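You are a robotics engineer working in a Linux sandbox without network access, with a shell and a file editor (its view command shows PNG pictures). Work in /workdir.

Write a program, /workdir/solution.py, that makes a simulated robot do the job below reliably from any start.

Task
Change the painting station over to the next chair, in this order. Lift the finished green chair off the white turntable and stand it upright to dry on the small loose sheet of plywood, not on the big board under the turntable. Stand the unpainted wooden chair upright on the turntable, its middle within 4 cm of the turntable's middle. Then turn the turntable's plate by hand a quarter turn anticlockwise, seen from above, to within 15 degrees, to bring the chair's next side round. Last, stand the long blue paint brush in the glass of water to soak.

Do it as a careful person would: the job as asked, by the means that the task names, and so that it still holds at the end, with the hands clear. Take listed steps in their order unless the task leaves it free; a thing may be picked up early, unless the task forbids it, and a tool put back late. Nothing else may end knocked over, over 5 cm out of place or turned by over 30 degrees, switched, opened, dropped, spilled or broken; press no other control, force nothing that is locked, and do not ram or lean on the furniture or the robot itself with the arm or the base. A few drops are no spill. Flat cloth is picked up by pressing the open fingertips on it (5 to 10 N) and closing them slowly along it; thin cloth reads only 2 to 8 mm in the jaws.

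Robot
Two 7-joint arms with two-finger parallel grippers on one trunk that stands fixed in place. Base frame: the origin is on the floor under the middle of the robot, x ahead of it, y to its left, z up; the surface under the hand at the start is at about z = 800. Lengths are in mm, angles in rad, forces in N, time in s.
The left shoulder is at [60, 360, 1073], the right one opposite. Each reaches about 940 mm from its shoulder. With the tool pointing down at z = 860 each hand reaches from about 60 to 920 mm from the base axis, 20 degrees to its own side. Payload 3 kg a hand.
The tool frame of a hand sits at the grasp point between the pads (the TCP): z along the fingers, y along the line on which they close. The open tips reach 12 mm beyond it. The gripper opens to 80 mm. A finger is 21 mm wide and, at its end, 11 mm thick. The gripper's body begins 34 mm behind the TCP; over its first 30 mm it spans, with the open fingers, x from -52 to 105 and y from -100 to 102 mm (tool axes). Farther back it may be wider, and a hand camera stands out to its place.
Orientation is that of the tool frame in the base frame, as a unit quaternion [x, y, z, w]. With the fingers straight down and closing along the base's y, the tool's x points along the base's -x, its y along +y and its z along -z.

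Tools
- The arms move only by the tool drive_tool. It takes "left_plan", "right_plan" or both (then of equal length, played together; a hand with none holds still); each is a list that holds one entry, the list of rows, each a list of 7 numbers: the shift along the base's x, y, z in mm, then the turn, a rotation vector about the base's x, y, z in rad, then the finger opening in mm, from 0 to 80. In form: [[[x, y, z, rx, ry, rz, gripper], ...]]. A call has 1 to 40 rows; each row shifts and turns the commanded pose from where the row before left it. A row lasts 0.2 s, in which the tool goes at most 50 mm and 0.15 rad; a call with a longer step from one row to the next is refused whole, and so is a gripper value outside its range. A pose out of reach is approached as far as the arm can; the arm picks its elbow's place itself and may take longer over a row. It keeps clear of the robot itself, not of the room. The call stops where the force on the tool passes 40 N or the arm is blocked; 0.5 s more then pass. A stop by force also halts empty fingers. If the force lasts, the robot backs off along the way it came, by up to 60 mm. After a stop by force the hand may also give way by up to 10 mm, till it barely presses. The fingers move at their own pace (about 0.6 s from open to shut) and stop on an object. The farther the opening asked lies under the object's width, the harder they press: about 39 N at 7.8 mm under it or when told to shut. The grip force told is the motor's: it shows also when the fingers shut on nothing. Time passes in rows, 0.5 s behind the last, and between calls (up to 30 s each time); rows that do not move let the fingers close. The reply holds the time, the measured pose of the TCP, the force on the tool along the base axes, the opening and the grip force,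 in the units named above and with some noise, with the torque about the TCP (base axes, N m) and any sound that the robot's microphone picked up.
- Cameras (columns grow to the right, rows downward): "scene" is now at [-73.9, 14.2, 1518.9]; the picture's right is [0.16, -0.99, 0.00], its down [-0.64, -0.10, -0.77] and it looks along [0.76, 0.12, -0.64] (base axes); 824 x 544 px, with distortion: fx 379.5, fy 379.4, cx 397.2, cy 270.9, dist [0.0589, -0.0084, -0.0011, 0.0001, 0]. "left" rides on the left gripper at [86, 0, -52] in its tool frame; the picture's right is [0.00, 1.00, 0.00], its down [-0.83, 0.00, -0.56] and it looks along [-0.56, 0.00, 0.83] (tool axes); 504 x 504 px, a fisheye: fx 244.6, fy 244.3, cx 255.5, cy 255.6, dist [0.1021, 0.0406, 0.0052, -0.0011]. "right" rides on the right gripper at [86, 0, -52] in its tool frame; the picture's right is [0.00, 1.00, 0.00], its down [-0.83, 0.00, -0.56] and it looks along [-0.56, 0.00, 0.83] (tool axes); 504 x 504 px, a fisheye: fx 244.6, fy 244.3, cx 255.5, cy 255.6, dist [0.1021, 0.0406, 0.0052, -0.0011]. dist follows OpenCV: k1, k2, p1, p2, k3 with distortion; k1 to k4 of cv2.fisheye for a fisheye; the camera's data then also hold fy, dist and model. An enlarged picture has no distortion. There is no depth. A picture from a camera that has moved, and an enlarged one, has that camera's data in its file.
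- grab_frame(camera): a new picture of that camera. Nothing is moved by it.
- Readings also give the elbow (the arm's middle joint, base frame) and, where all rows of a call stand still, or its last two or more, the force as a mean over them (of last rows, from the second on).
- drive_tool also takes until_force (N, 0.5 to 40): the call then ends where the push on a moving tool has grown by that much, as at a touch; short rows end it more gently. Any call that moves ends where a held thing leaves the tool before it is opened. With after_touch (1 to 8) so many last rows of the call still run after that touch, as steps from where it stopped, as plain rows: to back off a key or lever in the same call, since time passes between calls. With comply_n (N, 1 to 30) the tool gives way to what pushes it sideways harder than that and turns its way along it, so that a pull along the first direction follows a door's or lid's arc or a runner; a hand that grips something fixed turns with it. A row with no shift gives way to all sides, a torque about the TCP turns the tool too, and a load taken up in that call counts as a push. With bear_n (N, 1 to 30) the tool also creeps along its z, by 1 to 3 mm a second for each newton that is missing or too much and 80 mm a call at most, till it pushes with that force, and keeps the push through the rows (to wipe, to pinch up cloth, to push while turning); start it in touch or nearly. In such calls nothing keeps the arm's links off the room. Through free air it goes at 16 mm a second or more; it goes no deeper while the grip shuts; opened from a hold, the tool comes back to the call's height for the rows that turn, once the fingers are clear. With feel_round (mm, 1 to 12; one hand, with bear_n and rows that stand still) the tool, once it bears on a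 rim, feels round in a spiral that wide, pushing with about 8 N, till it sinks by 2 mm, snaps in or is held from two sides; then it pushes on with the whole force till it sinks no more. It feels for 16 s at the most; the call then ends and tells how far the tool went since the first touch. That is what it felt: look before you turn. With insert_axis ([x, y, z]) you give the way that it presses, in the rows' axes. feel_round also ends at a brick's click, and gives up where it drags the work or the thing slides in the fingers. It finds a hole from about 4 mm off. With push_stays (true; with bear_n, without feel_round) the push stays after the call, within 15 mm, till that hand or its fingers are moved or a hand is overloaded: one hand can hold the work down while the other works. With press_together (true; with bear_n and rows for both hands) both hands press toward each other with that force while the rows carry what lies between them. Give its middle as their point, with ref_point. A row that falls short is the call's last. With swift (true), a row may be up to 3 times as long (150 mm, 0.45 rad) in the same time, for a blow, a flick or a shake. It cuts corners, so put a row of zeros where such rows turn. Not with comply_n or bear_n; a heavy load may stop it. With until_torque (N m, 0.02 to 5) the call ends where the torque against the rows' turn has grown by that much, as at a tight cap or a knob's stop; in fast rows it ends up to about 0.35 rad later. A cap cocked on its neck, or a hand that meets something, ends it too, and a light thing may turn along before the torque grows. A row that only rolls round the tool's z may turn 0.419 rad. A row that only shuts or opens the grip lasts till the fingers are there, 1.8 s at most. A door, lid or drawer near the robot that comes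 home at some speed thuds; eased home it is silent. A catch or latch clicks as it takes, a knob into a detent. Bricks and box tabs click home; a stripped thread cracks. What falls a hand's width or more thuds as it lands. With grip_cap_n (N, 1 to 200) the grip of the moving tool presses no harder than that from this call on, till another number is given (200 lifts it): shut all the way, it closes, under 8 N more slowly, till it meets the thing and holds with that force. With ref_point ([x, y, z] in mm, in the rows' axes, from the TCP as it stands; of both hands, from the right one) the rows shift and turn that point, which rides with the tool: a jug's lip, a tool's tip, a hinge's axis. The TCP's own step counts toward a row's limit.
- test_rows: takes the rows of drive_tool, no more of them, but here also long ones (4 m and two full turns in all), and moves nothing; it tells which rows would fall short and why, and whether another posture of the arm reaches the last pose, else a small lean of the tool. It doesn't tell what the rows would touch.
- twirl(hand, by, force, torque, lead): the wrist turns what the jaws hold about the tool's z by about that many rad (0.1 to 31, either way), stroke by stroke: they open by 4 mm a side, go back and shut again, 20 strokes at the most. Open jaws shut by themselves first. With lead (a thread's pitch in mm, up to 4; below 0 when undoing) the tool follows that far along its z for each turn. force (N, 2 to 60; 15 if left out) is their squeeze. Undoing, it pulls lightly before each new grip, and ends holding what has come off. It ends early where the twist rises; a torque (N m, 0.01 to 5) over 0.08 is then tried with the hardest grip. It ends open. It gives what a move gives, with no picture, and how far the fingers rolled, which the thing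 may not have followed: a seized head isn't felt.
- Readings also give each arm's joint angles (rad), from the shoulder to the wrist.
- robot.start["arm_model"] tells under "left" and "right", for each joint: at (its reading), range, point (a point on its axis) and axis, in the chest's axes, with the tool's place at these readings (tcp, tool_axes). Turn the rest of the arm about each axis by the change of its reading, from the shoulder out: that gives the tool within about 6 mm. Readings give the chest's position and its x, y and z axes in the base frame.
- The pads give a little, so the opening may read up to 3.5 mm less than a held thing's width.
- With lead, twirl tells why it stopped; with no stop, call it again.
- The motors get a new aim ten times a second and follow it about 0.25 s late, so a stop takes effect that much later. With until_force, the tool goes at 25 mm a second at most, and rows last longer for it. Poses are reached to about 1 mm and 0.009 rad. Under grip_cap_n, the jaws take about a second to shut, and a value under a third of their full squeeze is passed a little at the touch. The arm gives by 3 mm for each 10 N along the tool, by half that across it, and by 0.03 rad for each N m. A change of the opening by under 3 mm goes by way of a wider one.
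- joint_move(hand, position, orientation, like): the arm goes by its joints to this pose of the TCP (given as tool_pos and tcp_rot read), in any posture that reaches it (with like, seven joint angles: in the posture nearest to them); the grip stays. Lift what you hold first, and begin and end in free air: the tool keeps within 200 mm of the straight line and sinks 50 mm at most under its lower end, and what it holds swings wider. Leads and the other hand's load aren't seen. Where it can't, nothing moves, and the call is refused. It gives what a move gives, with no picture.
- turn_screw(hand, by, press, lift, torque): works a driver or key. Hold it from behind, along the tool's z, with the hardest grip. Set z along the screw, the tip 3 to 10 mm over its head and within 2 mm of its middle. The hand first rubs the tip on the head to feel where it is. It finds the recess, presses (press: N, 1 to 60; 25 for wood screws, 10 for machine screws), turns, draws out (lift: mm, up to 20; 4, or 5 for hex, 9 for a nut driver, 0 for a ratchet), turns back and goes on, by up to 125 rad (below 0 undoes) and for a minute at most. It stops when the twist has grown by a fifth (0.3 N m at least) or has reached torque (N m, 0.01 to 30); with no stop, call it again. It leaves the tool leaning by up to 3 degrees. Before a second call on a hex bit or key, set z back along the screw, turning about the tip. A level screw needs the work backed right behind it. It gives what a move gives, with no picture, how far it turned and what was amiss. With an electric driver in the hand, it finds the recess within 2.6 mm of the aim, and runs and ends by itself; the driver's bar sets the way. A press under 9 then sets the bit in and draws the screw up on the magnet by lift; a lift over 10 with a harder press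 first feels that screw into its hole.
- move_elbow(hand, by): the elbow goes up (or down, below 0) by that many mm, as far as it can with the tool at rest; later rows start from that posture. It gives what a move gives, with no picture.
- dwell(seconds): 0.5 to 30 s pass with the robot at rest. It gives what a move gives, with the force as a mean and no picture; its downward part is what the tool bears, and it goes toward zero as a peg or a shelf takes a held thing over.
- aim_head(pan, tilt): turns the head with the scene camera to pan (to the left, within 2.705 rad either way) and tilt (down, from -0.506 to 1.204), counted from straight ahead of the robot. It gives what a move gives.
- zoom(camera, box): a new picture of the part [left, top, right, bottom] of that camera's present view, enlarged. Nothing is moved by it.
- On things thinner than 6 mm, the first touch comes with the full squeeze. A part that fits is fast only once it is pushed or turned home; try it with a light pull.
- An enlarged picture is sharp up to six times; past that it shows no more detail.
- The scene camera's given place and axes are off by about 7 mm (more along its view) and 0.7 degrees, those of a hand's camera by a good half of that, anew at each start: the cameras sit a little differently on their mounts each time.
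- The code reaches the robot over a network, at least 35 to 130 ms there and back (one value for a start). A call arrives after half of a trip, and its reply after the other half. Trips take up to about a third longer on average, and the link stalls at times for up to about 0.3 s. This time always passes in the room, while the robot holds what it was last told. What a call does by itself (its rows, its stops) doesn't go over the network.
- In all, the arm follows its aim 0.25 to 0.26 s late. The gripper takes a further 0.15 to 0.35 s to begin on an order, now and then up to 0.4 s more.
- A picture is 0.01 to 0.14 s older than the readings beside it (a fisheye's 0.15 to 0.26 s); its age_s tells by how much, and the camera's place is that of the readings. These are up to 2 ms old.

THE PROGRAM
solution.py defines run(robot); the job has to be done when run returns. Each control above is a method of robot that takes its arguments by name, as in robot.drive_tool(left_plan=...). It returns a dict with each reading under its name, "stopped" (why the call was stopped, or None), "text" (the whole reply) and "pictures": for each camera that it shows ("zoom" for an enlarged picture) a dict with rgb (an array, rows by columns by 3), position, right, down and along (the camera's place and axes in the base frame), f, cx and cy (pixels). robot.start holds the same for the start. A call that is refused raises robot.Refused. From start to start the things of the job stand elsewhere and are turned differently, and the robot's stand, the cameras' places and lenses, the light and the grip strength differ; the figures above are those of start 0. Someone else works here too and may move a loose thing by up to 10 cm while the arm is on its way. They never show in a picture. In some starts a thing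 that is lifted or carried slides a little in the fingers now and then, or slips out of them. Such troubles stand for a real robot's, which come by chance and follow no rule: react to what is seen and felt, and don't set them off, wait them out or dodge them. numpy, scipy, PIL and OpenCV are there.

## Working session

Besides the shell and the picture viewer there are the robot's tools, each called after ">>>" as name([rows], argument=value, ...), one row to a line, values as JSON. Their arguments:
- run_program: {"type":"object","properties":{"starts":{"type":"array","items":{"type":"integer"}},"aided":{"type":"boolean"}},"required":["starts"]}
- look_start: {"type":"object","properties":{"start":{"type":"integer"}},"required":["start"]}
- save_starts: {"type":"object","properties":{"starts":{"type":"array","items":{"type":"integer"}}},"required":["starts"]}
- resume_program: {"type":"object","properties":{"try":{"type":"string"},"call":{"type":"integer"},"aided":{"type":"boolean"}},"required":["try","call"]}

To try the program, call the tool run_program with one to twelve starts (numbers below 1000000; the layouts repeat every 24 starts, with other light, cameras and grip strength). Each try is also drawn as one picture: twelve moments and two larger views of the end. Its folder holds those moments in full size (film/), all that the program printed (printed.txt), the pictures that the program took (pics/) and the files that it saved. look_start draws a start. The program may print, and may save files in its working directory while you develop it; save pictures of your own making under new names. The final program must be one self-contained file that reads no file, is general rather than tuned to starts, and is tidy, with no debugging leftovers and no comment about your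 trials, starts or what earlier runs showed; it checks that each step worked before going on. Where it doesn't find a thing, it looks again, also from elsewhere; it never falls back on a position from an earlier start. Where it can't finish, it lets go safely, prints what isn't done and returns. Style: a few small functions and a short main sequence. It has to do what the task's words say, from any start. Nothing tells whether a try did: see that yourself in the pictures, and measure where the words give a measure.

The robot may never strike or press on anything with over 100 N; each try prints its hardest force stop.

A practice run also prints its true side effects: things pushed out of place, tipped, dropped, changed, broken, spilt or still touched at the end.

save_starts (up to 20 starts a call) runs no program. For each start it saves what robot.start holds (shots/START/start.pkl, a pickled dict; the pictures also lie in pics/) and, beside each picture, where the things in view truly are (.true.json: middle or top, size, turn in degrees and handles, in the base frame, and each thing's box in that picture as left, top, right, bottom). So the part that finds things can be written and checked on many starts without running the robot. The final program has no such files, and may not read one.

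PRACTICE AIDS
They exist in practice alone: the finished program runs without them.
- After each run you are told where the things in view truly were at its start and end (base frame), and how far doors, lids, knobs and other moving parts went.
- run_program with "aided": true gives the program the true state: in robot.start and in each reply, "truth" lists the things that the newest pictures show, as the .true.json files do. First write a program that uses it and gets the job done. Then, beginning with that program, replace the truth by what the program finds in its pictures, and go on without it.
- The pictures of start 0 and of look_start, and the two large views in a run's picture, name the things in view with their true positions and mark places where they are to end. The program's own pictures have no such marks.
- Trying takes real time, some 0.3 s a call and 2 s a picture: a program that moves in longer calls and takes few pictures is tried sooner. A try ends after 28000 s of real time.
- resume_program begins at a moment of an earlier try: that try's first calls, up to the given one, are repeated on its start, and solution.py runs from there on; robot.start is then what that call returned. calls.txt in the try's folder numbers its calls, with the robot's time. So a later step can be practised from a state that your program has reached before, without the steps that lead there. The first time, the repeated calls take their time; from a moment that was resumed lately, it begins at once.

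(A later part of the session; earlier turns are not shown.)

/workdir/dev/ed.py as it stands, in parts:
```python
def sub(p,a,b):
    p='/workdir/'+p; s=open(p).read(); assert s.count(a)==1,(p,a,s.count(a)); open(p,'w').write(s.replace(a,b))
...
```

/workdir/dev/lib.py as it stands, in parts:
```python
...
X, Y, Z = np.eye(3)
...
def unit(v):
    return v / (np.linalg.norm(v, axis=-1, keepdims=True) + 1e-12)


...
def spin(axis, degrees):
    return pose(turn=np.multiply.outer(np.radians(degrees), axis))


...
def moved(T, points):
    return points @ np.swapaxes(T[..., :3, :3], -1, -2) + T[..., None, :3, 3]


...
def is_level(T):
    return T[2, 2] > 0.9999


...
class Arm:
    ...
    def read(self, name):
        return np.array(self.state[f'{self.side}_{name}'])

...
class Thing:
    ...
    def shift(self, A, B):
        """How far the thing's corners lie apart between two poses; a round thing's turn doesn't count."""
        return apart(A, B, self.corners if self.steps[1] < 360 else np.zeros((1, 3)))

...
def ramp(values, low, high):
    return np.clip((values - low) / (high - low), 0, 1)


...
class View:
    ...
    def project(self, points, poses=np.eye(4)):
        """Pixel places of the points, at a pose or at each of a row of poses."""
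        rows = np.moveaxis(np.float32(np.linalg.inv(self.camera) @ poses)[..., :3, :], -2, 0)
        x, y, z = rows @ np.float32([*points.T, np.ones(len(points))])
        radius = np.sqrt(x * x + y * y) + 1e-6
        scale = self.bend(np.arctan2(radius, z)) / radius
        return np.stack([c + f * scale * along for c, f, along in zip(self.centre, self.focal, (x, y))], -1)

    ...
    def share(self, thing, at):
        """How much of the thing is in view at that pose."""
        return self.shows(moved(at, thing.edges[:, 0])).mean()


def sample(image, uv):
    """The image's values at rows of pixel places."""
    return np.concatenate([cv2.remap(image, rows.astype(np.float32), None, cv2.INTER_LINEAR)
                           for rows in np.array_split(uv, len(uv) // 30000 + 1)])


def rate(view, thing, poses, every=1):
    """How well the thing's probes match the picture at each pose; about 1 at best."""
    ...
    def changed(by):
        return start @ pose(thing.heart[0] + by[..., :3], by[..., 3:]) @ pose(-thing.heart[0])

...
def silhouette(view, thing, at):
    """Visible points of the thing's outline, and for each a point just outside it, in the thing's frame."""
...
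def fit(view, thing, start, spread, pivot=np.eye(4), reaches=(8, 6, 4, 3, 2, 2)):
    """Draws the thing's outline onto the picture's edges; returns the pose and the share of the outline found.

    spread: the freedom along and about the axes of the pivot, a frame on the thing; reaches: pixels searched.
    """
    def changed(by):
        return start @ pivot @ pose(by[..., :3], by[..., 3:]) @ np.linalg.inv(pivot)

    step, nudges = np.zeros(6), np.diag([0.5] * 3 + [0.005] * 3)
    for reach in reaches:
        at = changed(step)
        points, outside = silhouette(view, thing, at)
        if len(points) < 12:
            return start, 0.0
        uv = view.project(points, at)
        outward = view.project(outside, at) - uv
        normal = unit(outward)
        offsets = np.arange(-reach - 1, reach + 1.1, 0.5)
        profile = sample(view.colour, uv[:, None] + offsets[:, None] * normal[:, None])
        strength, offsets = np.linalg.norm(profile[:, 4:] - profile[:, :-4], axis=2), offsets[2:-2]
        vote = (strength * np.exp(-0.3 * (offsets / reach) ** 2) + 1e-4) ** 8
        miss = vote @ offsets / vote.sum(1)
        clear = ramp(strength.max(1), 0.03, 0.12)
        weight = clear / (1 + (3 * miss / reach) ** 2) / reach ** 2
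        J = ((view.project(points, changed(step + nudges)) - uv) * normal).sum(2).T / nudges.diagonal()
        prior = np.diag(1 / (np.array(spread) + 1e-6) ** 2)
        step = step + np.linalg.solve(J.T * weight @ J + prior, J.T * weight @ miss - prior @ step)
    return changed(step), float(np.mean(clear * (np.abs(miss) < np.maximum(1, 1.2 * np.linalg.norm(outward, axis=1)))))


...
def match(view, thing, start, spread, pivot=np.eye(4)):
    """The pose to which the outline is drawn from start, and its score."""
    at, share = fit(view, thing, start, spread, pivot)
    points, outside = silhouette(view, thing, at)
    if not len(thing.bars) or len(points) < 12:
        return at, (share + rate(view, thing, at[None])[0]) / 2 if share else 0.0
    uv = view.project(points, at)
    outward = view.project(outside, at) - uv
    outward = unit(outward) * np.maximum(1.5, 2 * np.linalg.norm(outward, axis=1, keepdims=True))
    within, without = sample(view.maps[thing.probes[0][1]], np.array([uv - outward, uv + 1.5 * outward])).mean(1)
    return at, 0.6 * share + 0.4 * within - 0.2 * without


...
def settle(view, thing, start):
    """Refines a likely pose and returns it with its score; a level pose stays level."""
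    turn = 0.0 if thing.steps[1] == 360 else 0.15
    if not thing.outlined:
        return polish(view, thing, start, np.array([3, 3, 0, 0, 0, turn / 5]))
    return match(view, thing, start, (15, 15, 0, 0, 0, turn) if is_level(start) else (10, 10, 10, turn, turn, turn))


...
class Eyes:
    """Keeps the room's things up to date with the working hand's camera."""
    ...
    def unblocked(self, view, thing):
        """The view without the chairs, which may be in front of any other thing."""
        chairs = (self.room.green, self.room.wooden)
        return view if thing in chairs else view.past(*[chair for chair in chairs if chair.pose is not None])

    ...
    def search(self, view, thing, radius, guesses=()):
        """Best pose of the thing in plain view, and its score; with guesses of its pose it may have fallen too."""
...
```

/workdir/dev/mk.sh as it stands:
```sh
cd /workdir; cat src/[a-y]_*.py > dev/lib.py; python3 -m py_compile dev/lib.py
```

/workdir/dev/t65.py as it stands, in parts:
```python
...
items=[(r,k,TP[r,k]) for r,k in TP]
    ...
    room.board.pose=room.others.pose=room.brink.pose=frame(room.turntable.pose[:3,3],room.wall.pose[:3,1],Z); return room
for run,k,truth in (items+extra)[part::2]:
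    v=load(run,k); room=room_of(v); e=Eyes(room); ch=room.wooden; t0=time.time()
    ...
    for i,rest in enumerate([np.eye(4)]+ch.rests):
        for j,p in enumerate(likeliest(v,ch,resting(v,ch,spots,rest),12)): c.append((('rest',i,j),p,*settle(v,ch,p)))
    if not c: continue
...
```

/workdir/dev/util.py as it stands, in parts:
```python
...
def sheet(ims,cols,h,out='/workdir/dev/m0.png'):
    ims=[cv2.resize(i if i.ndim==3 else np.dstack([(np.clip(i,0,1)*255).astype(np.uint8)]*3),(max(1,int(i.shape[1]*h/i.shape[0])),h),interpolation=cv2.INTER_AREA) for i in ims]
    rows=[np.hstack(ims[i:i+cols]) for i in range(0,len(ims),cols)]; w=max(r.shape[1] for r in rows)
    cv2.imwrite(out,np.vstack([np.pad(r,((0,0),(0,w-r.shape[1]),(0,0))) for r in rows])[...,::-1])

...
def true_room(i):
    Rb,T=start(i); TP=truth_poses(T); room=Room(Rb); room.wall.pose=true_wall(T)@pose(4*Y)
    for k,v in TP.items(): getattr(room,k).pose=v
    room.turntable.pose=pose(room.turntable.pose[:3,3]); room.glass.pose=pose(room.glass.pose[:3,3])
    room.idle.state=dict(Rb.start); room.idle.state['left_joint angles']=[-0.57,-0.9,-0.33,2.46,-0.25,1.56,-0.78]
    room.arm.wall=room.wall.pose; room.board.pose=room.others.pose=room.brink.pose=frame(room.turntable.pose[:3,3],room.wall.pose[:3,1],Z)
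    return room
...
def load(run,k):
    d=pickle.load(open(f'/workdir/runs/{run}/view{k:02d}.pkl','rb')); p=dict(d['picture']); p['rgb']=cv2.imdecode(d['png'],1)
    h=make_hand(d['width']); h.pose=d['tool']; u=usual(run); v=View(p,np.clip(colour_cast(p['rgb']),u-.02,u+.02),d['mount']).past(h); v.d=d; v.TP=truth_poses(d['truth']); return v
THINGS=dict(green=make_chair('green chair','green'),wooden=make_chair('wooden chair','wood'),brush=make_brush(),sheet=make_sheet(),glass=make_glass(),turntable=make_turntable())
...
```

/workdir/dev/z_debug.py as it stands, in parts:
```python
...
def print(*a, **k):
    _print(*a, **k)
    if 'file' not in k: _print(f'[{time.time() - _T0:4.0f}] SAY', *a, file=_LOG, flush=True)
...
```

```bash
cd /workdir/dev; while pgrep -f t65.py >/dev/null; do sleep 5; [ $SECONDS -gt 500 ] && break; done; sh mk.sh; cat > t69.py <<'E'
from util import *
import gc
C=pickle.load(open('cand0.pkl','rb')); C.update(pickle.load(open('cand1.pkl','rb'))); ch=THINGS['wooden']
def grain2(colour,s,floor):
    dx, dy = [cv2.Sobel(colour, cv2.CV_32F, *order, scale=0.125) for order in ((1, 0), (0, 1))]
    xx, yy, xy = [cv2.GaussianBlur((a * b).sum(2), (0, 0), s) for a, b in ((dx, dx), (dy, dy), (dx, dy))]
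    return cv2.merge([yy - xx, -2 * xy]) / (xx + yy + floor ** 2)[..., None]
def feats(v,at):
    pts,out=silhouette(v,ch,at)
    if len(pts)<12: return None
    uv=v.project(pts,at); ow=v.project(out,at)-uv; n=unit(ow); ln=np.linalg.norm(ow,axis=1)
    offs=np.arange(-3,3.1,.5); prof=sample(v.colour,uv[:,None]+offs[:,None]*n[:,None])
    st=np.linalg.norm(prof[:,4:]-prof[:,:-4],axis=2); o=offs[2:-2]
    vote=(st*np.exp(-.3*(o/2)**2)+1e-4)**8; miss=vote@o/vote.sum(1); clear=ramp(st.max(1),.03,.12); hit=clear*(np.abs(miss)<np.maximum(1,1.2*ln))
    way=np.c_[n[:,1]**2-n[:,0]**2,-2*n[:,0]*n[:,1]]
    g2=(sample(v.maps['grain'],uv[None])[0]*way).sum(1); g1=(sample(v.g1,uv[None])[0]*way).sum(1)
    w=1/(cdist(uv,uv)<4).sum(1); w/=w.sum()
    o2=n*np.maximum(1.5,2*ln)[:,None]; wi,wo=sample(v.maps['wood'],np.array([uv-o2,uv+1.5*o2]))
    ins,outs=sample(v.colour,np.array([uv-o2,uv+o2])); lighter=ramp(ins[:,0]-outs[:,0],-.02,.04)
    med=np.median(ins,0); unif=ramp(-np.abs(ins[:,1]-med[1]),-.25,-.08)
    # directional balance
    ang=np.arctan2(n[:,1],n[:,0]); wb=1/(np.cos(ang[:,None]-ang)>0.9).sum(1); wb/=wb.sum()
    oh=hit*ramp(g1,0.2,0.6); 
    far=max(0,np.linalg.norm(at[:3,3]-v.camera[:3,3])-500)/1500
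    F=dict(share=hit.mean(),within=wi.mean(),without=wo.mean(),g2=g2.mean(),g1=g1.mean(),oh=oh.mean(),wshare=hit@w,woh=oh@w,wg1=g1@w,wg2=g2@w,boh=oh@wb,bshare=hit@wb,bg1=g1@wb,lighter=lighter@w,unif=unif@w,
        wwithin=wi@w,wwithout=wo@w,rate=rate(v,ch,at[None])[0],hidden=1-v.share(ch,at),far=far,tilted=float(not is_level(at)),size=np.log(len(pts)/200),hitwood=(hit*wi)@w,ohwood=(oh*wi)@w,clear=clear@w,
        og2=(hit*ramp(g2,0.2,0.6))@w)
    return F
rows=[]
for (run,k),(truth,c) in list(C.items())[int(sys.argv[1])::2]:
    v=load(run,k); v.g1=grain2(v.colour,1,.012)
    for tag,p,at,s in c:
        if s<0.4 and tag[0]!='true': continue
        F=feats(v,at)
        if F is None: continue
        cen=moved(at,85*Z[None])[0]
        if run>'034_': d=ch.shift(at,truth); off=np.linalg.norm(cen-moved(truth,85*Z[None])[0])
        elif truth is None: d=off=999 if np.linalg.norm(cen-(730,-385,860))>130 else -1
        else: off=np.linalg.norm(cen-truth); d=999 if off>60 else -1
        rows.append((run,k,tag,at,s,d,off,F))
    gc.collect()
pickle.dump(rows,open(f'feat{sys.argv[1]}.pkl','wb'))
E
export OMP_NUM_THREADS=1; python3 t69.py 0 & python3 t69.py 1; wait; ls -la feat*; grep -hv 034_ c0.txt c1.txt | wc -l
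```

```text
-rw-r--r-- 1 agent agent 1640028 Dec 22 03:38 feat0.pkl
-rw-r--r-- 1 agent agent 1697449 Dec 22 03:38 feat1.pkl
1
```

```bash
cd /workdir/dev; tail -4 c0.txt c1.txt; pgrep -f t65.py
```

```text
8550
8551tail: option used in invalid context -- 4
```

```bash
cd /workdir/dev; for f in c0.txt c1.txt; do tail -n 4 $f; done; ps aux | grep -E "t65|sleep" | head
```

```text
034_start117 11 24s ('lean', 0, 0) 0.83 5 first [('lean', 0, 0)]
034_start118 6 28s ('lean', 0, 6) 0.73 7 first [('lean', 0, 6)]
034_start118 8 50s ('lean', 0, 21) 0.58 215 first []
034_start118 10 53s ('lean', 0, 24) 0.58 117 first [('lean', 0, 0)]
034_start118 7 21s ('lean', 0, 3) 0.78 6 first [('lean', 0, 3)]
034_start118 9 22s ('lean', 0, 8) 0.63 80 first []
034_start118 11 25s ('lean', 0, 4) 0.81 11 first [('lean', 0, 4)]
033_start103 1 ('lean', 0, 2) 0.61409116 [1088. -203.  860.]
agent     8783  0.0  0.0   4320  2676 ?        S    03:38   0:00 grep -E t65|sleep
```

```bash
cd /workdir/dev; pkill -f t65.py; sleep 1; cp cand0.pkl candA.pkl; cp cand1.pkl candB.pkl; cp feat0.pkl featA.pkl; cp feat1.pkl featB.pkl; sed -i 's/(items+extra)\[part::2\]/extra[part::2]/; s/,p,\*settle/,p.copy(),*settle/' t65.py
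export OMP_NUM_THREADS=1; nohup python3 t65.py 0 > c0.txt 2>&1 & 
export OMP_NUM_THREADS=1; nohup python3 t65.py 1 > c1.txt 2>&1 &
cat > t70.py <<'E'
import pickle,numpy as np,glob,sys
from collections import defaultdict
np.set_printoptions(suppress=True,precision=2,linewidth=200)
rows=[r for f in sorted(glob.glob('feat?.pkl')) for r in pickle.load(open(f,'rb'))]
V=defaultdict(list)
for r in rows: V[r[0],r[1]].append(r)
names=list(rows[0][7])
def ev(name,f):
    T=[];E=[];W=[];top=[]
    for key,c in V.items():
        s=np.array([f(r[7]) for r in c]); d=np.array([r[5] for r in c]); off=np.array([r[6] for r in c])
        t=s[(d>=0)&(d<15)].max(initial=-9); e=s[(off>60)&(d>0)].max(initial=-9); w=s[(d>35)&(off<=60)].max(initial=-9)
        if e>-9: E.append(e)
        if t>-9: T.append(t); top.append((t>e,t>w))
    T=np.array(T); th=np.percentile(E,[80,95,100]); print(f'{name:28s} true pct',np.percentile(T,[5,25,50]),'false',th,'recall',np.array([(T>x).mean() for x in th]),'top',np.mean(top,0))
if __name__=='__main__':
    print(len(V),len(rows))
    pen=lambda F:-.4*F['hidden']-F['far']-.05*F['tilted']
    ev('current',lambda F:.6*F['share']+.4*F['within']-.2*F['without']+pen(F))
    for n in ['share','wshare','bshare','oh','woh','boh','g1','wg1','bg1','g2','wg2','og2','hitwood','ohwood','rate']:
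        ev(n,lambda F:F[n]+pen(F))
        ev('  +colour',lambda F:.6*F[n]+.4*F['wwithin']-.2*F['wwithout']+pen(F))
E
python3 t70.py
```

```text
91 9048
current                      true pct [0.56 0.69 0.73] false [0.6  0.65 0.72] recall [0.92 0.85 0.58] top [0.96 0.99]
share                        true pct [0.61 0.79 0.84] false [0.61 0.68 0.74] recall [0.96 0.92 0.86] top [0.96 0.99]
  +colour                    true pct [0.56 0.69 0.73] false [0.58 0.63 0.71] recall [0.93 0.89 0.66] top [0.98 0.99]
wshare                       true pct [0.67 0.8  0.84] false [0.55 0.66 0.73] recall [0.99 0.98 0.87] top [1.   0.99]
  +colour                    true pct [0.6  0.69 0.73] false [0.54 0.6  0.71] recall [0.99 0.95 0.67] top [1.   0.99]
bshare                       true pct [0.61 0.78 0.83] false [0.57 0.65 0.69] recall [0.96 0.93 0.9 ] top [0.98 0.99]
  +colour                    true pct [0.57 0.69 0.72] false [0.54 0.61 0.7 ] recall [0.97 0.92 0.67] top [0.97 0.99]
oh                           true pct [0.54 0.69 0.73] false [0.54 0.62 0.66] recall [0.95 0.9  0.84] top [0.99 0.96]
  +colour                    true pct [0.52 0.63 0.67] false [0.54 0.59 0.67] recall [0.92 0.86 0.53] top [0.97 0.99]
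woh                          true pct [0.6  0.7  0.74] false [0.47 0.56 0.65] recall [0.99 0.99 0.89] top [1.   0.99]
  +colour                    true pct [0.56 0.63 0.68] false [0.5  0.55 0.67] recall [0.99 0.97 0.58] top [0.99 0.99]
boh                          true pct [0.52 0.64 0.7 ] false [0.48 0.54 0.62] recall [0.98 0.92 0.8 ] top [1.   0.98]
  +colour                    true pct [0.51 0.6  0.65] false [0.5  0.55 0.65] recall [0.98 0.88 0.47] top [0.99 0.99]
g1                           true pct [0.6  0.65 0.7 ] false [0.56 0.6  0.66] recall [0.97 0.92 0.74] top [0.98 0.95]
  +colour                    true pct [0.57 0.61 0.65] false [0.55 0.59 0.68] recall [0.97 0.82 0.37] top [0.97 0.96]
wg1                          true pct [0.63 0.68 0.72] false [0.5  0.58 0.66] recall [1.   0.98 0.77] top [0.99 0.98]
  +colour                    true pct [0.58 0.62 0.66] false [0.51 0.56 0.67] recall [1.   0.99 0.44] top [1.   0.99]
bg1                          true pct [0.52 0.61 0.66] false [0.46 0.53 0.64] recall [0.99 0.95 0.58] top [0.99 0.98]
  +colour                    true pct [0.52 0.59 0.64] false [0.48 0.53 0.62] recall [0.99 0.95 0.59] top [0.99 0.98]
g2                           true pct [0.48 0.58 0.62] false [0.56 0.6  0.65] recall [0.8  0.63 0.26] top [0.89 0.82]
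  +colour                    true pct [0.5  0.57 0.61] false [0.55 0.59 0.64] recall [0.79 0.63 0.33] top [0.89 0.9 ]
wg2                          true pct [0.54 0.6  0.64] false [0.49 0.56 0.62] recall [0.98 0.88 0.65] top [0.99 0.97]
  +colour                    true pct [0.54 0.57 0.62] false [0.5  0.55 0.63] recall [0.99 0.9  0.45] top [0.97 0.98]
og2                          true pct [0.56 0.63 0.68] false [0.43 0.52 0.61] recall [0.99 0.98 0.85] top [1.   0.99]
  +colour                    true pct [0.53 0.59 0.64] false [0.49 0.54 0.63] recall [0.98 0.93 0.62] top [0.99 0.99]
hitwood                      true pct [0.6  0.72 0.8 ] false [0.52 0.59 0.69] recall [0.99 0.96 0.81] top [1.   0.99]
  +colour                    true pct [0.58 0.66 0.7 ] false [0.52 0.57 0.69] recall [0.99 0.95 0.58] top [1.   0.99]
ohwood                       true pct [0.53 0.63 0.7 ] false [0.44 0.53 0.62] recall [0.99 0.95 0.77] top [1.   0.99]
  +colour                    true pct [0.54 0.6  0.65] false [0.5  0.54 0.65] recall [0.99 0.91 0.51] top [0.99 0.99]
rate                         true pct [1.54 1.66 1.79] false [1.79 1.87 2.  ] recall [0.51 0.32 0.09] top [0.67 0.67]
  +colour                    true pct [1.12 1.22 1.32] false [1.28 1.34 1.43] recall [0.6  0.34 0.15] top [0.68 0.73]
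```

```bash
cd /workdir/dev; while pgrep -f "python3.* t65.py" >/dev/null; do sleep 5; [ $SECONDS -gt 570 ] && break; done; cat c0.txt c1.txt | wc -l
```

```text
2
```

```bash
cd /workdir/dev; while pgrep -f "python3.* t65.py" >/dev/null; do sleep 5; [ $SECONDS -gt 400 ] && break; done; cat c0.txt c1.txt | wc -l; python3 - <<'E'
import pickle
for n,f in (('0','A'),('1','B')):
    c=pickle.load(open(f'cand{n}.pkl','rb')); c.update({k:v for k,v in pickle.load(open(f'cand{f}.pkl','rb')).items() if k[0]>'034_'}); pickle.dump(c,open(f'cand{n}.pkl','wb'))
E
rm featA.pkl featB.pkl
python3 - <<'E'
s=open('/workdir/dev/t69.py').read()
s=s.replace("        og2=(hit*ramp(g2,0.2,0.6))@w)","""        og2=(hit*ramp(g2,0.2,0.6))@w,og2w=(hit*ramp(g2,0.2,0.6)*wi)@w,og2b=(hit*ramp(g2,0.,0.5))@w,og2bw=(hit*ramp(g2,0.,0.5)*wi)@w,og2c=(hit*ramp(g2,-.3,0.5))@w,og2cw=(hit*ramp(g2,-.3,0.5)*wi)@w,
        og8=(hit*ramp(g2,0.,0.5))@w8,og8w=(hit*ramp(g2,0.,0.5)*wi)@w8,sh8=hit@w8,sh8w=(hit*wi)@w8,wshw=(hit*wi)@w)""")
s=s.replace("    o2=n*","    w8=1/(cdist(uv,uv)<8).sum(1); w8/=w8.sum()\n    o2=n*")
open('/workdir/dev/t69.py','w').write(s)
E
export OMP_NUM_THREADS=1; python3 t69.py 0 & python3 t69.py 1; wait; cat > t71.py <<'E'
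from t70 import *
pen=lambda F:-.4*F['hidden']-F['far']-.05*F['tilted']
print(len(V))
ev('current',lambda F:.6*F['share']+.4*F['within']-.2*F['without']+pen(F))
for n in ['wshare','wshw','woh','ohwood','og2','og2w','og2b','og2bw','og2c','og2cw','og8','og8w','sh8','sh8w']:
    ev(n,lambda F:F[n]+pen(F))
    if n[-1]!='w': ev('  *within',lambda F:F[n]*F['wwithin']+pen(F)); ev('  -.5(1-within)',lambda F:F[n]-.5*(1-F['wwithin'])+pen(F))
E
python3 t71.py
```

```text
2
97
current                      true pct [0.55 0.69 0.73] false [0.59 0.65 0.72] recall [0.91 0.83 0.57] top [0.95 0.99]
wshare                       true pct [0.67 0.79 0.84] false [0.55 0.66 0.73] recall [0.99 0.99 0.85] top [1.   0.99]
  *within                    true pct [0.54 0.71 0.79] false [0.51 0.59 0.64] recall [0.98 0.92 0.88] top [1.   0.99]
  -.5(1-within)              true pct [0.62 0.74 0.81] false [0.51 0.61 0.67] recall [0.99 0.95 0.87] top [1.   0.99]
wshw                         true pct [0.6  0.72 0.8 ] false [0.52 0.6  0.69] recall [0.99 0.94 0.8 ] top [1.   0.99]
woh                          true pct [0.6  0.69 0.74] false [0.47 0.56 0.65] recall [0.99 0.99 0.87] top [1.   0.99]
  *within                    true pct [0.49 0.61 0.69] false [0.42 0.53 0.59] recall [0.99 0.91 0.83] top [0.99 0.99]
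  -.5(1-within)              true pct [0.55 0.64 0.71] false [0.43 0.55 0.6 ] recall [1.   0.96 0.84] top [1.   0.99]
ohwood                       true pct [0.53 0.63 0.7 ] false [0.44 0.54 0.62] recall [0.99 0.92 0.76] top [1.   0.99]
  *within                    true pct [0.4  0.58 0.66] false [0.42 0.52 0.59] recall [0.92 0.87 0.74] top [0.98 0.99]
  -.5(1-within)              true pct [0.41 0.59 0.67] false [0.42 0.52 0.6 ] recall [0.94 0.89 0.73] top [0.99 0.99]
og2                          true pct [0.56 0.63 0.68] false [0.43 0.53 0.61] recall [0.99 0.97 0.83] top [1.   0.99]
  *within                    true pct [0.46 0.57 0.63] false [0.42 0.5  0.57] recall [0.96 0.89 0.76] top [0.99 0.99]
  -.5(1-within)              true pct [0.5  0.58 0.65] false [0.42 0.5  0.57] recall [0.97 0.95 0.81] top [0.99 0.99]
og2w                         true pct [0.48 0.58 0.64] false [0.42 0.51 0.59] recall [0.98 0.91 0.72] top [1.   0.99]
og2b                         true pct [0.6  0.68 0.72] false [0.46 0.55 0.64] recall [0.99 0.98 0.85] top [1.   0.99]
  *within                    true pct [0.49 0.61 0.68] false [0.43 0.54 0.58] recall [0.97 0.89 0.82] top [0.99 0.99]
  -.5(1-within)              true pct [0.54 0.62 0.7 ] false [0.43 0.54 0.59] recall [1.   0.95 0.87] top [1.   0.99]
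og2bw                        true pct [0.52 0.62 0.69] false [0.45 0.54 0.61] recall [0.98 0.93 0.78] top [1.   0.99]
og2c                         true pct [0.62 0.71 0.75] false [0.49 0.58 0.66] recall [0.99 0.99 0.85] top [1.   0.99]
  *within                    true pct [0.5  0.63 0.7 ] false [0.44 0.54 0.6 ] recall [0.98 0.91 0.86] top [1.   0.99]
  -.5(1-within)              true pct [0.57 0.66 0.73] false [0.44 0.55 0.62] recall [1.   0.96 0.87] top [1.   0.99]
og2cw                        true pct [0.55 0.64 0.72] false [0.46 0.55 0.63] recall [0.99 0.95 0.78] top [1.   0.99]
og8                          true pct [0.57 0.66 0.71] false [0.46 0.54 0.64] recall [0.99 0.98 0.83] top [1.   0.99]
  *within                    true pct [0.48 0.59 0.67] false [0.43 0.5  0.54] recall [0.98 0.92 0.87] top [1.   0.99]
  -.5(1-within)              true pct [0.52 0.63 0.68] false [0.43 0.5  0.57] recall [0.99 0.96 0.87] top [1.   0.99]
og8w                         true pct [0.51 0.6  0.68] false [0.44 0.5  0.57] recall [0.98 0.96 0.86] top [1.   0.99]
sh8                          true pct [0.65 0.79 0.84] false [0.55 0.63 0.72] recall [1.   0.97 0.86] top [1.   0.99]
  *within                    true pct [0.54 0.7  0.78] false [0.49 0.56 0.61] recall [0.99 0.94 0.89] top [1.   0.99]
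  -.5(1-within)              true pct [0.6  0.73 0.81] false [0.5  0.57 0.65] recall [0.99 0.98 0.89] top [1.   0.99]
sh8w                         true pct [0.59 0.71 0.79] false [0.51 0.56 0.65] recall [0.99 0.97 0.87] top [1.   0.99]
```

```bash
cd /workdir/dev; cat c0.txt c1.txt; ps aux | grep t65 | head -3; grep -n "extra\[" t65.py
```

```text
033_start103 1 ('lean', 0, 2) 0.61409116 [1088. -203.  860.]
033_start103 5 ('rest', 5, 0) 0.64588183 [323. -70. 851.]
033_start103 9 ('lean', 0, 3) 0.5724944 [366. -31. 846.]
033_start103 3 ('lean', 0, 22) 0.5405325 [ 950. -105.  872.]
033_start103 7 ('lean', 0, 22) 0.7208189 [312. 173. 896.]
033_start103 11 ('lean', 0, 17) 0.7761877 [229. -63. 893.]
033_start103 15 ('rest', 5, 3) 0.5854391 [412.   5. 852.]
agent     8876  0.0  0.0   4320  2632 ?        S    03:42   0:00 grep t65
11:for run,k,truth in extra[part::2]:
```

```bash
cd /workdir/dev; cat > waitfor.sh <<'E'
n=0; while pgrep -f "python3.13 $1" >/dev/null && [ $n -lt ${2:-112} ]; do sleep 5; n=$((n+1)); done
E
sh waitfor.sh t65.py; cat c0.txt c1.txt | wc -l
```

```text
39
```

```bash
cd /workdir/dev; sh waitfor.sh t65.py 60; cat c0.txt c1.txt | wc -l; python3 - <<'E'
import pickle
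for n,f in (('0','A'),('1','B')):
    c=pickle.load(open(f'cand{n}.pkl','rb')); c.update({k:v for k,v in pickle.load(open(f'cand{f}.pkl','rb')).items() if k[0]>'034_'}); pickle.dump(c,open(f'cand{n}.pkl','wb'))
E
export OMP_NUM_THREADS=1; python3 t69.py 0 & python3 t69.py 1; wait; python3 t71.py | grep -v "\*within"
```

```text
39
134
current                      true pct [0.55 0.69 0.73] false [0.6  0.67 0.72] recall [0.89 0.8  0.57] top [0.95 0.99]
wshare                       true pct [0.67 0.79 0.84] false [0.55 0.64 0.73] recall [0.99 0.99 0.85] top [1.   0.99]
  -.5(1-within)              true pct [0.62 0.74 0.81] false [0.5  0.61 0.67] recall [1.   0.95 0.87] top [1.   0.99]
wshw                         true pct [0.6  0.72 0.8 ] false [0.51 0.6  0.69] recall [0.99 0.94 0.8 ] top [1.   0.99]
woh                          true pct [0.6  0.69 0.74] false [0.46 0.56 0.65] recall [0.99 0.99 0.87] top [1.   0.99]
  -.5(1-within)              true pct [0.55 0.64 0.71] false [0.42 0.55 0.61] recall [1.   0.96 0.84] top [1.   0.99]
ohwood                       true pct [0.53 0.63 0.7 ] false [0.43 0.54 0.62] recall [0.99 0.92 0.76] top [1.   0.99]
  -.5(1-within)              true pct [0.41 0.59 0.67] false [0.42 0.52 0.61] recall [0.94 0.89 0.71] top [0.99 0.99]
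og2                          true pct [0.56 0.63 0.68] false [0.43 0.53 0.61] recall [0.99 0.97 0.83] top [1.   0.99]
  -.5(1-within)              true pct [0.5  0.58 0.65] false [0.41 0.51 0.6 ] recall [0.98 0.94 0.71] top [0.99 0.99]
og2w                         true pct [0.48 0.58 0.64] false [0.42 0.51 0.6 ] recall [0.98 0.91 0.68] top [1.   0.99]
og2b                         true pct [0.6  0.68 0.72] false [0.46 0.55 0.64] recall [0.99 0.98 0.85] top [1.   0.99]
  -.5(1-within)              true pct [0.54 0.62 0.7 ] false [0.42 0.54 0.61] recall [1.   0.95 0.82] top [1.   0.99]
og2bw                        true pct [0.52 0.62 0.69] false [0.44 0.54 0.61] recall [0.98 0.93 0.77] top [1.   0.99]
og2c                         true pct [0.62 0.71 0.75] false [0.48 0.57 0.66] recall [0.99 0.99 0.85] top [1.   0.99]
  -.5(1-within)              true pct [0.57 0.66 0.73] false [0.43 0.55 0.62] recall [1.   0.96 0.87] top [1.   0.99]
og2cw                        true pct [0.55 0.64 0.72] false [0.45 0.55 0.63] recall [1.   0.95 0.78] top [1.   0.99]
og8                          true pct [0.57 0.66 0.71] false [0.45 0.55 0.64] recall [0.99 0.98 0.83] top [1.   0.99]
  -.5(1-within)              true pct [0.52 0.63 0.68] false [0.41 0.5  0.59] recall [0.99 0.96 0.81] top [1.   0.99]
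og8w                         true pct [0.51 0.6  0.68] false [0.44 0.5  0.59] recall [0.98 0.96 0.77] top [1.   0.99]
sh8                          true pct [0.65 0.79 0.84] false [0.55 0.63 0.72] recall [1.   0.97 0.86] top [1.   0.99]
  -.5(1-within)              true pct [0.6  0.73 0.81] false [0.5  0.57 0.65] recall [0.99 0.98 0.89] top [1.   0.99]
sh8w                         true pct [0.59 0.71 0.79] false [0.51 0.56 0.65] recall [0.99 0.97 0.87] top [1.   0.99]
```

```bash
cd /workdir/dev; ls -lt hb*.py bench.py; cat hb.py | head -70; echo ------; cat hb4.py; echo -----; cat bench.py
```

```text
-rw-r--r-- 1 agent agent  669 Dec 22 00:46 hb4.py
-rw-r--r-- 1 agent agent 1173 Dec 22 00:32 hb2.py
-rw-r--r-- 1 agent agent  962 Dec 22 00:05 hb3.py
-rw-r--r-- 1 agent agent 1573 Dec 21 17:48 hb.py
-rw-r--r-- 1 agent agent 1280 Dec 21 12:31 bench.py
# benchmark of hold_of on logged pictures
from util import *
import re,lib
def cases(pats):
    for f in sorted(sum([glob.glob(f'/workdir/runs/{p}*/log.txt') for p in pats],[])):
        run=f.split('/')[3]; k=None
        for l in open(f):
            m=re.search(r'VIEW (\d+)',l)
            if m: k=int(m[1])
            m=re.search(r'hold (\w+) chair shift ([\d.]+) \[(.*?)\] yaw (\S+) tilt (\S+)(.*)assumed \[(.*?)\] yaw (\S+) tilt (\S+)',l)
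            if m and float(m[9])<3 and os.path.exists(f'/workdir/runs/{run}/view{k:02d}.pkl'):
                at=pose(np.array(m[7].split(),float)-85*Z)@spin(Z,float(m[8])); yield run,k,m[1],at,float(m[2]),float(m[5])
def ask(v,name,at):
    class E: pass
    E.arm=E(); E.arm.tool=v.d['tool']; hold=np.linalg.inv(at)@v.d['tool']
    return v.d['tool']@np.linalg.inv(Eyes.hold_of(E,v,THINGS[name],hold))
if __name__=='__main__':
  for n,(run,k,name,at,old,oldtilt) in enumerate(cases(sys.argv[2:])):
    if n%2!=int(sys.argv[1]): continue
    v=load(run,k); new=ask(v,name,at); c=moved(new,85*Z[None])[0]; tilt=np.degrees(np.arccos(min(1,new[2,2]))); t=v.d['truth'].get(NAMES[name]); s=THINGS[name].shift(new,at)
    err=np.linalg.norm(c-t['centre']) if t else 0; 
    if s>9 or old>9 or err>6 or (t and abs(tilt-t['tilt'])>4): print(run,k,name,f'old {old:.0f} {oldtilt:.0f} new {s:.0f} tilt {tilt:.0f} d',(c-moved(at,85*Z[None])[0]).round(),'TRUE' if t else '',(t['centre']-moved(at,85*Z[None])[0]).round() if t else '',t['tilt'] if t else '','toolz',v.d['tool'][2,2].round(1),'w',v.d['width'],flush=True)
  print('of',n+1)
------
from util import *
def get(v): 
    d={}
    for i in (0,1): d.update(pickle.load(open(f'/tmp/hb_{v}_{i}.pkl','rb')))
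    return d
D=[get(v) for v in sys.argv[1].split(',')]; ims=[]
for a in sys.argv[2:]:
    run,k=a.split(':'); k=int(k); v=load(run,k); bare=View(v.picture,0,v.d['mount']); r=D[0][run,k]; th=THINGS[r['name']]
    for p in [r['at']]+[d[run,k]['new'] for d in D]:
        im=cv2.resize(v.picture['rgb'],None,fx=2,fy=2,interpolation=cv2.INTER_CUBIC); pts,_=silhouette(bare,th,p)
        for u in (v.project(moved(p,pts))+.5)*2-.5: cv2.circle(im,tuple(u.round().astype(int)),3,(255,0,0),-1)
        ims.append(im[380:920,160:860])
sheet(ims,len(D)+1,370)
-----
from util import *
def cases():
    for i in (0,2,6,10,14,23):
        room=true_room(i); vs,_,_=views(f'../runs/007_start{i}')
        for k,v in enumerate(vs): yield f'{i}/{k}',room,v,{n:getattr(room,n).pose for n in NAMES}
    room=true_room(4); TP={n:getattr(room,n).pose for n in NAMES}
    for k in range(1,20):
        v=load('008_start4',k); TP=dict(TP,**{n:p for n,p in v.TP.items() if n in('green','wooden','brush')})
        if k in (6,13,18,19): continue
        yield f'4/{k}',room,v,TP
if __name__=='__main__':
  for n in sys.argv[1].split(','):
    rows=[];fp=[]
    for name,room,v,TP in cases():
        for m,p in TP.items(): getattr(room,m).pose=p
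        th=getattr(room,n); eyes=Eyes(room); true=th.pose
        vis=v.shows(moved(true,th.edges[:,0])).mean(); d=np.linalg.norm(true[:3,3]-v.camera[:3,3])
        t0=time.time(); at,sc=eyes.search(v,th,np.inf); dt=time.time()-t0
        err=999 if at is None else min(th.shift(at,true),th.shift(at@spin(Z,180),true) if n=='sheet' else 999)
        if vis>.7 and d<620: rows.append(f'{name}:d{d:.0f} s{sc:.2f} e{err:.0f}'+(f' (true {settle(v,th,true)[1]:.2f})' if err>12 else ''))
        elif err>30: fp.append((round(float(sc),2),name))
    print(n,'|'.join(rows)); print('FP',sorted(fp)[-6:],'t',round(dt,1))
```

```bash
cd /workdir; sh dev/mk.sh; cp dev/lib.py dev/lib_old.py; python3 - <<'E'
import sys; sys.path.insert(0,'dev')
from ed import *
sub('src/d_vision.py','''    return changed(step), float(np.mean(clear * (np.abs(miss) < np.maximum(1, 1.2 * np.linalg.norm(outward, axis=1)))))
''','''    found = clear * (np.abs(miss) < np.maximum(1, 1.2 * np.linalg.norm(outward, axis=1)))
    return changed(step), float(np.average(found, weights=1 / (cdist(uv, uv) < 8).sum(1)))
''')
sub('src/e_find.py','''    outward = unit(outward) * np.maximum(1.5, 2 * np.linalg.norm(outward, axis=1, keepdims=True))
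    within, without = sample(view.maps[thing.probes[0][1]], np.array([uv - outward, uv + 1.5 * outward])).mean(1)
    return at, 0.6 * share + 0.4 * within - 0.2 * without
''','''    within = uv - unit(outward) * np.maximum(1.5, 2 * np.linalg.norm(outward, axis=1, keepdims=True))
    return at, share - 0.5 * (1 - float(sample(view.maps[thing.probes[0][1]], within[None]).mean()))
''')
E
sh dev/mk.sh; cat > dev/t72.py <<'E'
# survey views: old against new scores
from util import *
import lib, lib_old, gc
part=int(sys.argv[1]); out=[]
runs=[r.split('/')[-1] for r in sorted(glob.glob('/workdir/runs/03[01]_*')+glob.glob('/workdir/runs/028_*'))][part::2]
for run in runs:
    log=open(f'/workdir/runs/{run}/log.txt').read().split('PLAN')[0]; n=log.count('VIEW')
    P=pickle.load(open(f'/workdir/runs/{run}/view{n:02d}.pkl','rb'))['poses']
    for k in range(max(1,n-3),n):
        v=load(run,k); room=true_room(0); room.wall.pose=P['wall']; e=Eyes(room)
        for t in room.things: t.pose=P[t.name]
        for t in (room.green,room.wooden,room.sheet,room.turntable):
            true=P[t.name]; at,s=e.search(v,t,np.inf); u=e.unblocked(v,t)
            err=999 if at is None else min(t.shift(at,true),t.shift(at@spin(Z,180),true) if t is room.sheet else 999)
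            out.append((run,k,t.name,s,err,u.share(t,true),np.linalg.norm(true[:3,3]-v.camera[:3,3]),settle(u,t,true)[1],lib_old.settle(u,t,true)[1]))
        gc.collect()
    pickle.dump(out,open(f'/tmp/sv{part}.pkl','wb'))
E
cd dev; export OMP_NUM_THREADS=1; nohup python3 t72.py 0 > c0.txt 2>&1 & 
export OMP_NUM_THREADS=1; nohup python3 t72.py 1 > c1.txt 2>&1 &
sleep 3; cd /workdir/dev; sh waitfor.sh t72.py; cat c0.txt c1.txt
```

```text
Traceback (most recent call last):
  File "/workdir/dev/t72.py", line 8, in <module>
    P=pickle.load(open(f'/workdir/runs/{run}/view{n:02d}.pkl','rb'))['poses']
                  ~~~~^^^^^^^^^^^^^^^^^^^^^^^^^^^^^^^^^^^^^^^^^^^^^
FileNotFoundError: [Errno 2] No such file or directory: '/workdir/runs/028_start202/view18.pkl'
```

```bash
cd /workdir/dev; sed -i "s/^    log=open/    if run=='028_start202': continue\n    log=open/" t72.py; ps aux | grep t72 | head -3 | cut -c1-150; python3 - <<'E'
import pickle
for p in (0,1): print(len(pickle.load(open(f'/tmp/sv{p}.pkl','rb'))))
E
```

```text
agent     9283  0.0  0.0   4148  2536 ?        R    03:56   0:00 grep t72
12
192
```

```bash
cd /workdir/dev; export OMP_NUM_THREADS=1; timeout 560 python3 t72.py 0; cat > t73.py <<'E'
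import pickle,numpy as np
np.set_printoptions(suppress=True,precision=2,linewidth=200)
R=pickle.load(open('/tmp/sv0.pkl','rb'))+pickle.load(open('/tmp/sv1.pkl','rb'))
for n in ('green chair','wooden chair','plywood sheet','turntable'):
    r=[x for x in R if x[2]==n]; good=[x for x in r if x[5]>.8 and x[6]<600]
    print(n,len(good),'new',np.percentile([x[7] for x in good],[0,10,50,90]),'old',np.percentile([x[8] for x in good],[0,10,50,90]),'missed',[(x[0][-3:],x[1],round(x[3],2),round(x[4])) for x in good if x[4]>15 or x[3]<.66])
    print('   false',sorted([(round(float(x[3]),2),x[0][-3:],x[1],round(x[4])) for x in r if x[4]>25])[-6:])
E
python3 t73.py
```

```text
green chair 21 new [0.74 0.77 0.87 0.95] old [0.81 0.82 0.91 0.95] missed []
   false [(-0.07, '226', 2, 289), (-0.04, '214', 5, 299), (0.05, '103', 5, 400), (0.13, '218', 6, 118), (0.58, '218', 4, 127), (0.64, '206', 6, 90)]
wooden chair 39 new [0.39 0.6  0.78 0.91] old [0.64 0.75 0.84 0.93] missed [('226', 2, np.float64(0.65), 1), ('201', 2, np.float64(0.54), 4), ('201', 4, np.float64(0.66), 0), ('205', 2, np.float64(0.65), 1), ('225', 2, np.float64(0.36), 3), ('225', 4, np.float64(0.65), 0)]
   false [(0.47, '214', 5, 74), (0.48, '223', 2, 91), (0.49, '103', 3, 600), (0.5, '207', 3, 596), (0.5, '223', 3, 602), (0.59, '217', 8, 70)]
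plywood sheet 28 new [0.57 0.74 0.94 1.  ] old [0.57 0.74 0.94 1.  ] missed [('222', 6, np.float64(0.47), 684), ('222', 6, np.float64(0.47), 686)]
   false [(0.42, '214', 4, 446), (0.43, '103', 5, 223), (0.43, '216', 4, 528), (0.44, '220', 3, 513), (0.47, '222', 6, 684), (0.47, '222', 6, 686)]
turntable 10 new [0.86 0.86 0.93 1.  ] old [0.88 0.9  0.97 1.02] missed []
   false [(0.42, '203', 3, 818), (0.42, '208', 2, 504), (0.42, '223', 3, 785), (0.47, '219', 6, 796), (0.52, '203', 2, 529), (0.53, '226', 2, 496)]
```

```bash
cd /workdir/dev; cat > t74.py <<'E'
from util import *
import lib_old
R=pickle.load(open('/tmp/sv0.pkl','rb'))+pickle.load(open('/tmp/sv1.pkl','rb')); ims=[]
for x in sorted([x for x in R if x[2]=='wooden chair' and x[5]>.8 and x[6]<600],key=lambda x:x[7])[:8]:
    run,k=x[:2]; v=load(run,k); log=open(f'/workdir/runs/{run}/log.txt').read().split('PLAN')[0]; n=log.count('VIEW')
    true=pickle.load(open(f'/workdir/runs/{run}/view{n:02d}.pkl','rb'))['poses']['wooden chair']; ch=THINGS['wooden']
    at,sh=fit(v,ch,true,(15,15,0,0,0,.15)); print(run,k,f'new {x[7]:.2f} old {x[8]:.2f} share {sh:.2f} oldshare {lib_old.fit(v,ch,true,(15,15,0,0,0,.15))[1]:.2f} within {1-2*(sh-x[7]):.2f} dist {x[6]:.0f}')
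    uv=v.project(ch.corners,at); a=np.maximum(uv.min(0)-15,0).astype(int); b=(uv.max(0)+15).astype(int)
    ims+=[v.picture['rgb'][a[1]:b[1],a[0]:b[0]],v.maps['wood'][a[1]:b[1],a[0]:b[0]]]
sheet(ims,8,260)
E
OMP_NUM_THREADS=1 python3 t74.py
```

```text
031_start225 2 new 0.39 old 0.65 share 0.51 oldshare 0.65 within 0.77 dist 390
030_start219 4 new 0.50 old 0.78 share 0.55 oldshare 0.71 within 0.90 dist 394
028_start201 2 new 0.52 old 0.64 share 0.59 oldshare 0.55 within 0.86 dist 393
031_start225 4 new 0.58 old 0.77 share 0.70 oldshare 0.79 within 0.78 dist 367
031_start227 4 new 0.61 old 0.73 share 0.70 oldshare 0.75 within 0.80 dist 413
028_start201 4 new 0.62 old 0.78 share 0.72 oldshare 0.77 within 0.80 dist 369
030_start214 4 new 0.63 old 0.73 share 0.72 oldshare 0.73 within 0.82 dist 431
030_start213 1 new 0.67 old 0.76 share 0.78 oldshare 0.80 within 0.78 dist 408
```

View /workdir/dev/m0.png

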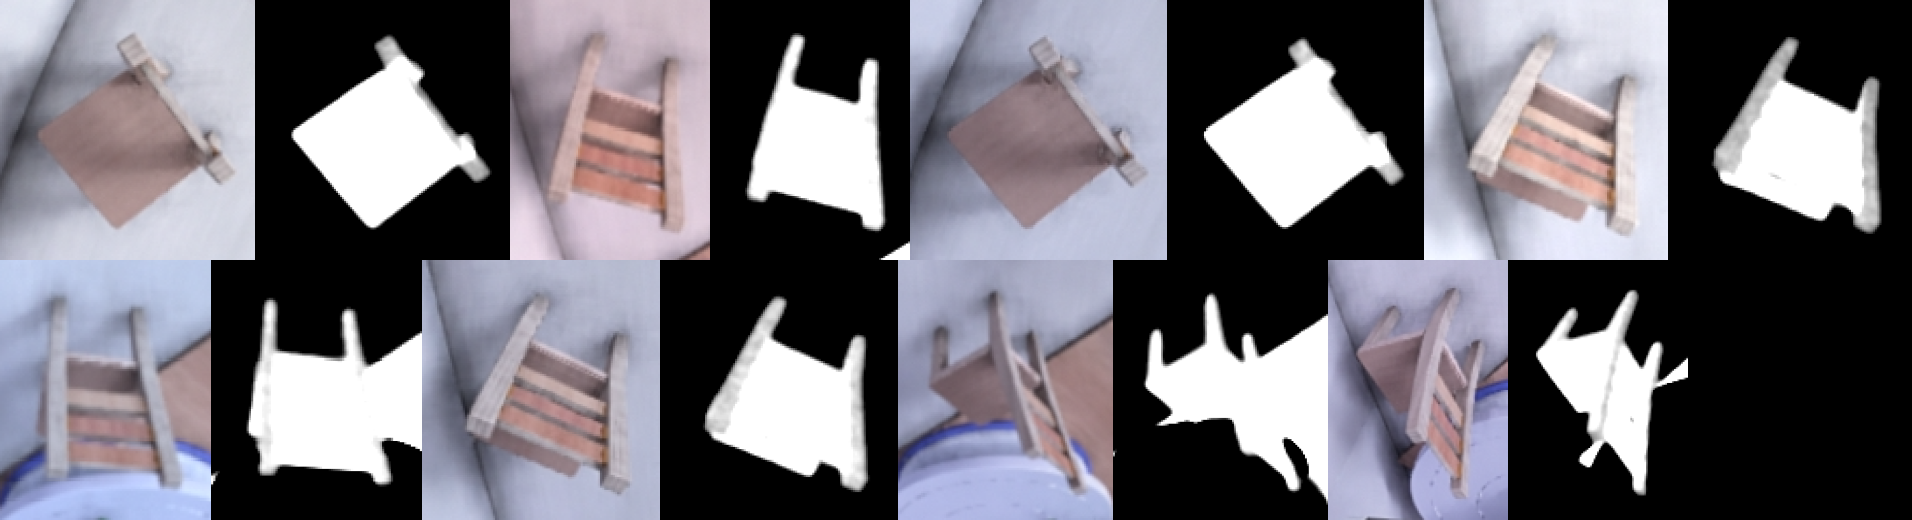

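```bash
cd /workdir/dev; cat > t75.py <<'E'
from util import *
import gc
src=open('t69.py').read(); exec(src[src.index('def grain2'):src.index('rows=[]')]); ch=THINGS['wooden']
R=pickle.load(open('/tmp/sv0.pkl','rb'))+pickle.load(open('/tmp/sv1.pkl','rb')); out=[]
for x in [x for x in R if x[2]=='wooden chair' and x[5]>.8 and x[6]<600]:
    run,k=x[:2]; v=load(run,k); v.g1=grain2(v.colour,1,.012); log=open(f'/workdir/runs/{run}/log.txt').read().split('PLAN')[0]; n=log.count('VIEW')
    true=pickle.load(open(f'/workdir/runs/{run}/view{n:02d}.pkl','rb'))['poses']['wooden chair']
    out.append(feats(v,settle(v,ch,true)[0])); gc.collect()
pickle.dump(out,open('upright.pkl','wb'))
E
OMP_NUM_THREADS=1 python3 t75.py; cat > t76.py <<'E'
from t70 import *
import itertools
U=pickle.load(open('upright.pkl','rb')); pen=lambda F:-.4*F['hidden']-F['far']-.05*F['tilted']
K=['sh8','og8','within','without']; vec=lambda F:[F[k] for k in K]+[pen(F)]
T=[];E=[]
for key,c in V.items():
    t=np.array([vec(r[7]) for r in c if 0<=r[5]<15]); e=np.array([vec(r[7]) for r in c if r[6]>60 and r[5]>0])
    if len(t): T.append(t)
    if len(e): E.append(e)
Uv=np.array([vec(F) for F in U]); res=[]
for a,wi,wo in itertools.product((0,.5,1),(0,.1,.2,.3,.4,.5,.7),(0,.1,.15,.2,.3)):
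    w=np.array([1-a,a,wi,-wo,1]); t=np.array([(x@w).max() for x in T])-wi; e=np.array([(x@w).max() for x in E])-wi; u=Uv@w-wi
    th=np.percentile(e,[90,97,100]); sc=np.mean([(t>x).mean()+(u>x).mean() for x in th])/2
    res.append((sc,a,wi,wo,th,np.percentile(t,[5,25,50]),np.percentile(u,[0,10,50]),np.array([(t>x).mean() for x in th]),np.array([(u>x).mean() for x in th])))
for r in sorted(res,key=lambda r:-r[0])[:10]+[r for r in sorted(res,key=lambda r:-r[0]) if r[1]==0][:6]: print(f'{r[0]:.3f}',*r[1:])
E
python3 t76.py
```

```text
0.931 0 0.2 0.1 [0.5  0.57 0.63] [0.55 0.71 0.76] [0.42 0.66 0.79] [0.99 0.92 0.86] [0.97 0.92 0.92]
0.930 0 0 0 [0.59 0.64 0.72] [0.65 0.79 0.84] [0.49 0.71 0.82] [0.99 0.96 0.86] [0.95 0.92 0.9 ]
0.930 0 0.1 0.1 [0.53 0.58 0.64] [0.55 0.71 0.77] [0.44 0.68 0.8 ] [0.97 0.93 0.86] [0.97 0.92 0.92]
0.928 0 0 0.1 [0.54 0.59 0.65] [0.56 0.72 0.78] [0.47 0.7  0.82] [0.96 0.93 0.86] [0.97 0.92 0.92]
0.928 0.5 0 0.1 [0.49 0.56 0.61] [0.51 0.66 0.73] [0.45 0.64 0.78] [0.99 0.91 0.85] [0.97 0.92 0.92]
0.928 0.5 0.1 0.1 [0.46 0.54 0.6 ] [0.51 0.65 0.72] [0.43 0.62 0.77] [0.99 0.91 0.85] [0.97 0.92 0.92]
0.928 0.5 0.3 0.1 [0.45 0.51 0.59] [0.49 0.64 0.69] [0.38 0.58 0.74] [0.99 0.92 0.84] [0.97 0.95 0.9 ]
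0.927 0 0.3 0.1 [0.49 0.56 0.62] [0.54 0.7  0.75] [0.4  0.64 0.78] [0.99 0.92 0.86] [0.97 0.92 0.9 ]
0.927 0 0.4 0.1 [0.48 0.55 0.61] [0.53 0.69 0.75] [0.37 0.62 0.77] [0.99 0.92 0.86] [0.97 0.92 0.9 ]
0.927 0 0.5 0.1 [0.47 0.54 0.6 ] [0.53 0.68 0.75] [0.35 0.6  0.76] [0.98 0.93 0.86] [0.97 0.92 0.9 ]
0.931 0 0.2 0.1 [0.5  0.57 0.63] [0.55 0.71 0.76] [0.42 0.66 0.79] [0.99 0.92 0.86] [0.97 0.92 0.92]
0.930 0 0 0 [0.59 0.64 0.72] [0.65 0.79 0.84] [0.49 0.71 0.82] [0.99 0.96 0.86] [0.95 0.92 0.9 ]
0.930 0 0.1 0.1 [0.53 0.58 0.64] [0.55 0.71 0.77] [0.44 0.68 0.8 ] [0.97 0.93 0.86] [0.97 0.92 0.92]
0.928 0 0 0.1 [0.54 0.59 0.65] [0.56 0.72 0.78] [0.47 0.7  0.82] [0.96 0.93 0.86] [0.97 0.92 0.92]
0.927 0 0.3 0.1 [0.49 0.56 0.62] [0.54 0.7  0.75] [0.4  0.64 0.78] [0.99 0.92 0.86] [0.97 0.92 0.9 ]
0.927 0 0.4 0.1 [0.48 0.55 0.61] [0.53 0.69 0.75] [0.37 0.62 0.77] [0.99 0.92 0.86] [0.97 0.92 0.9 ]
```

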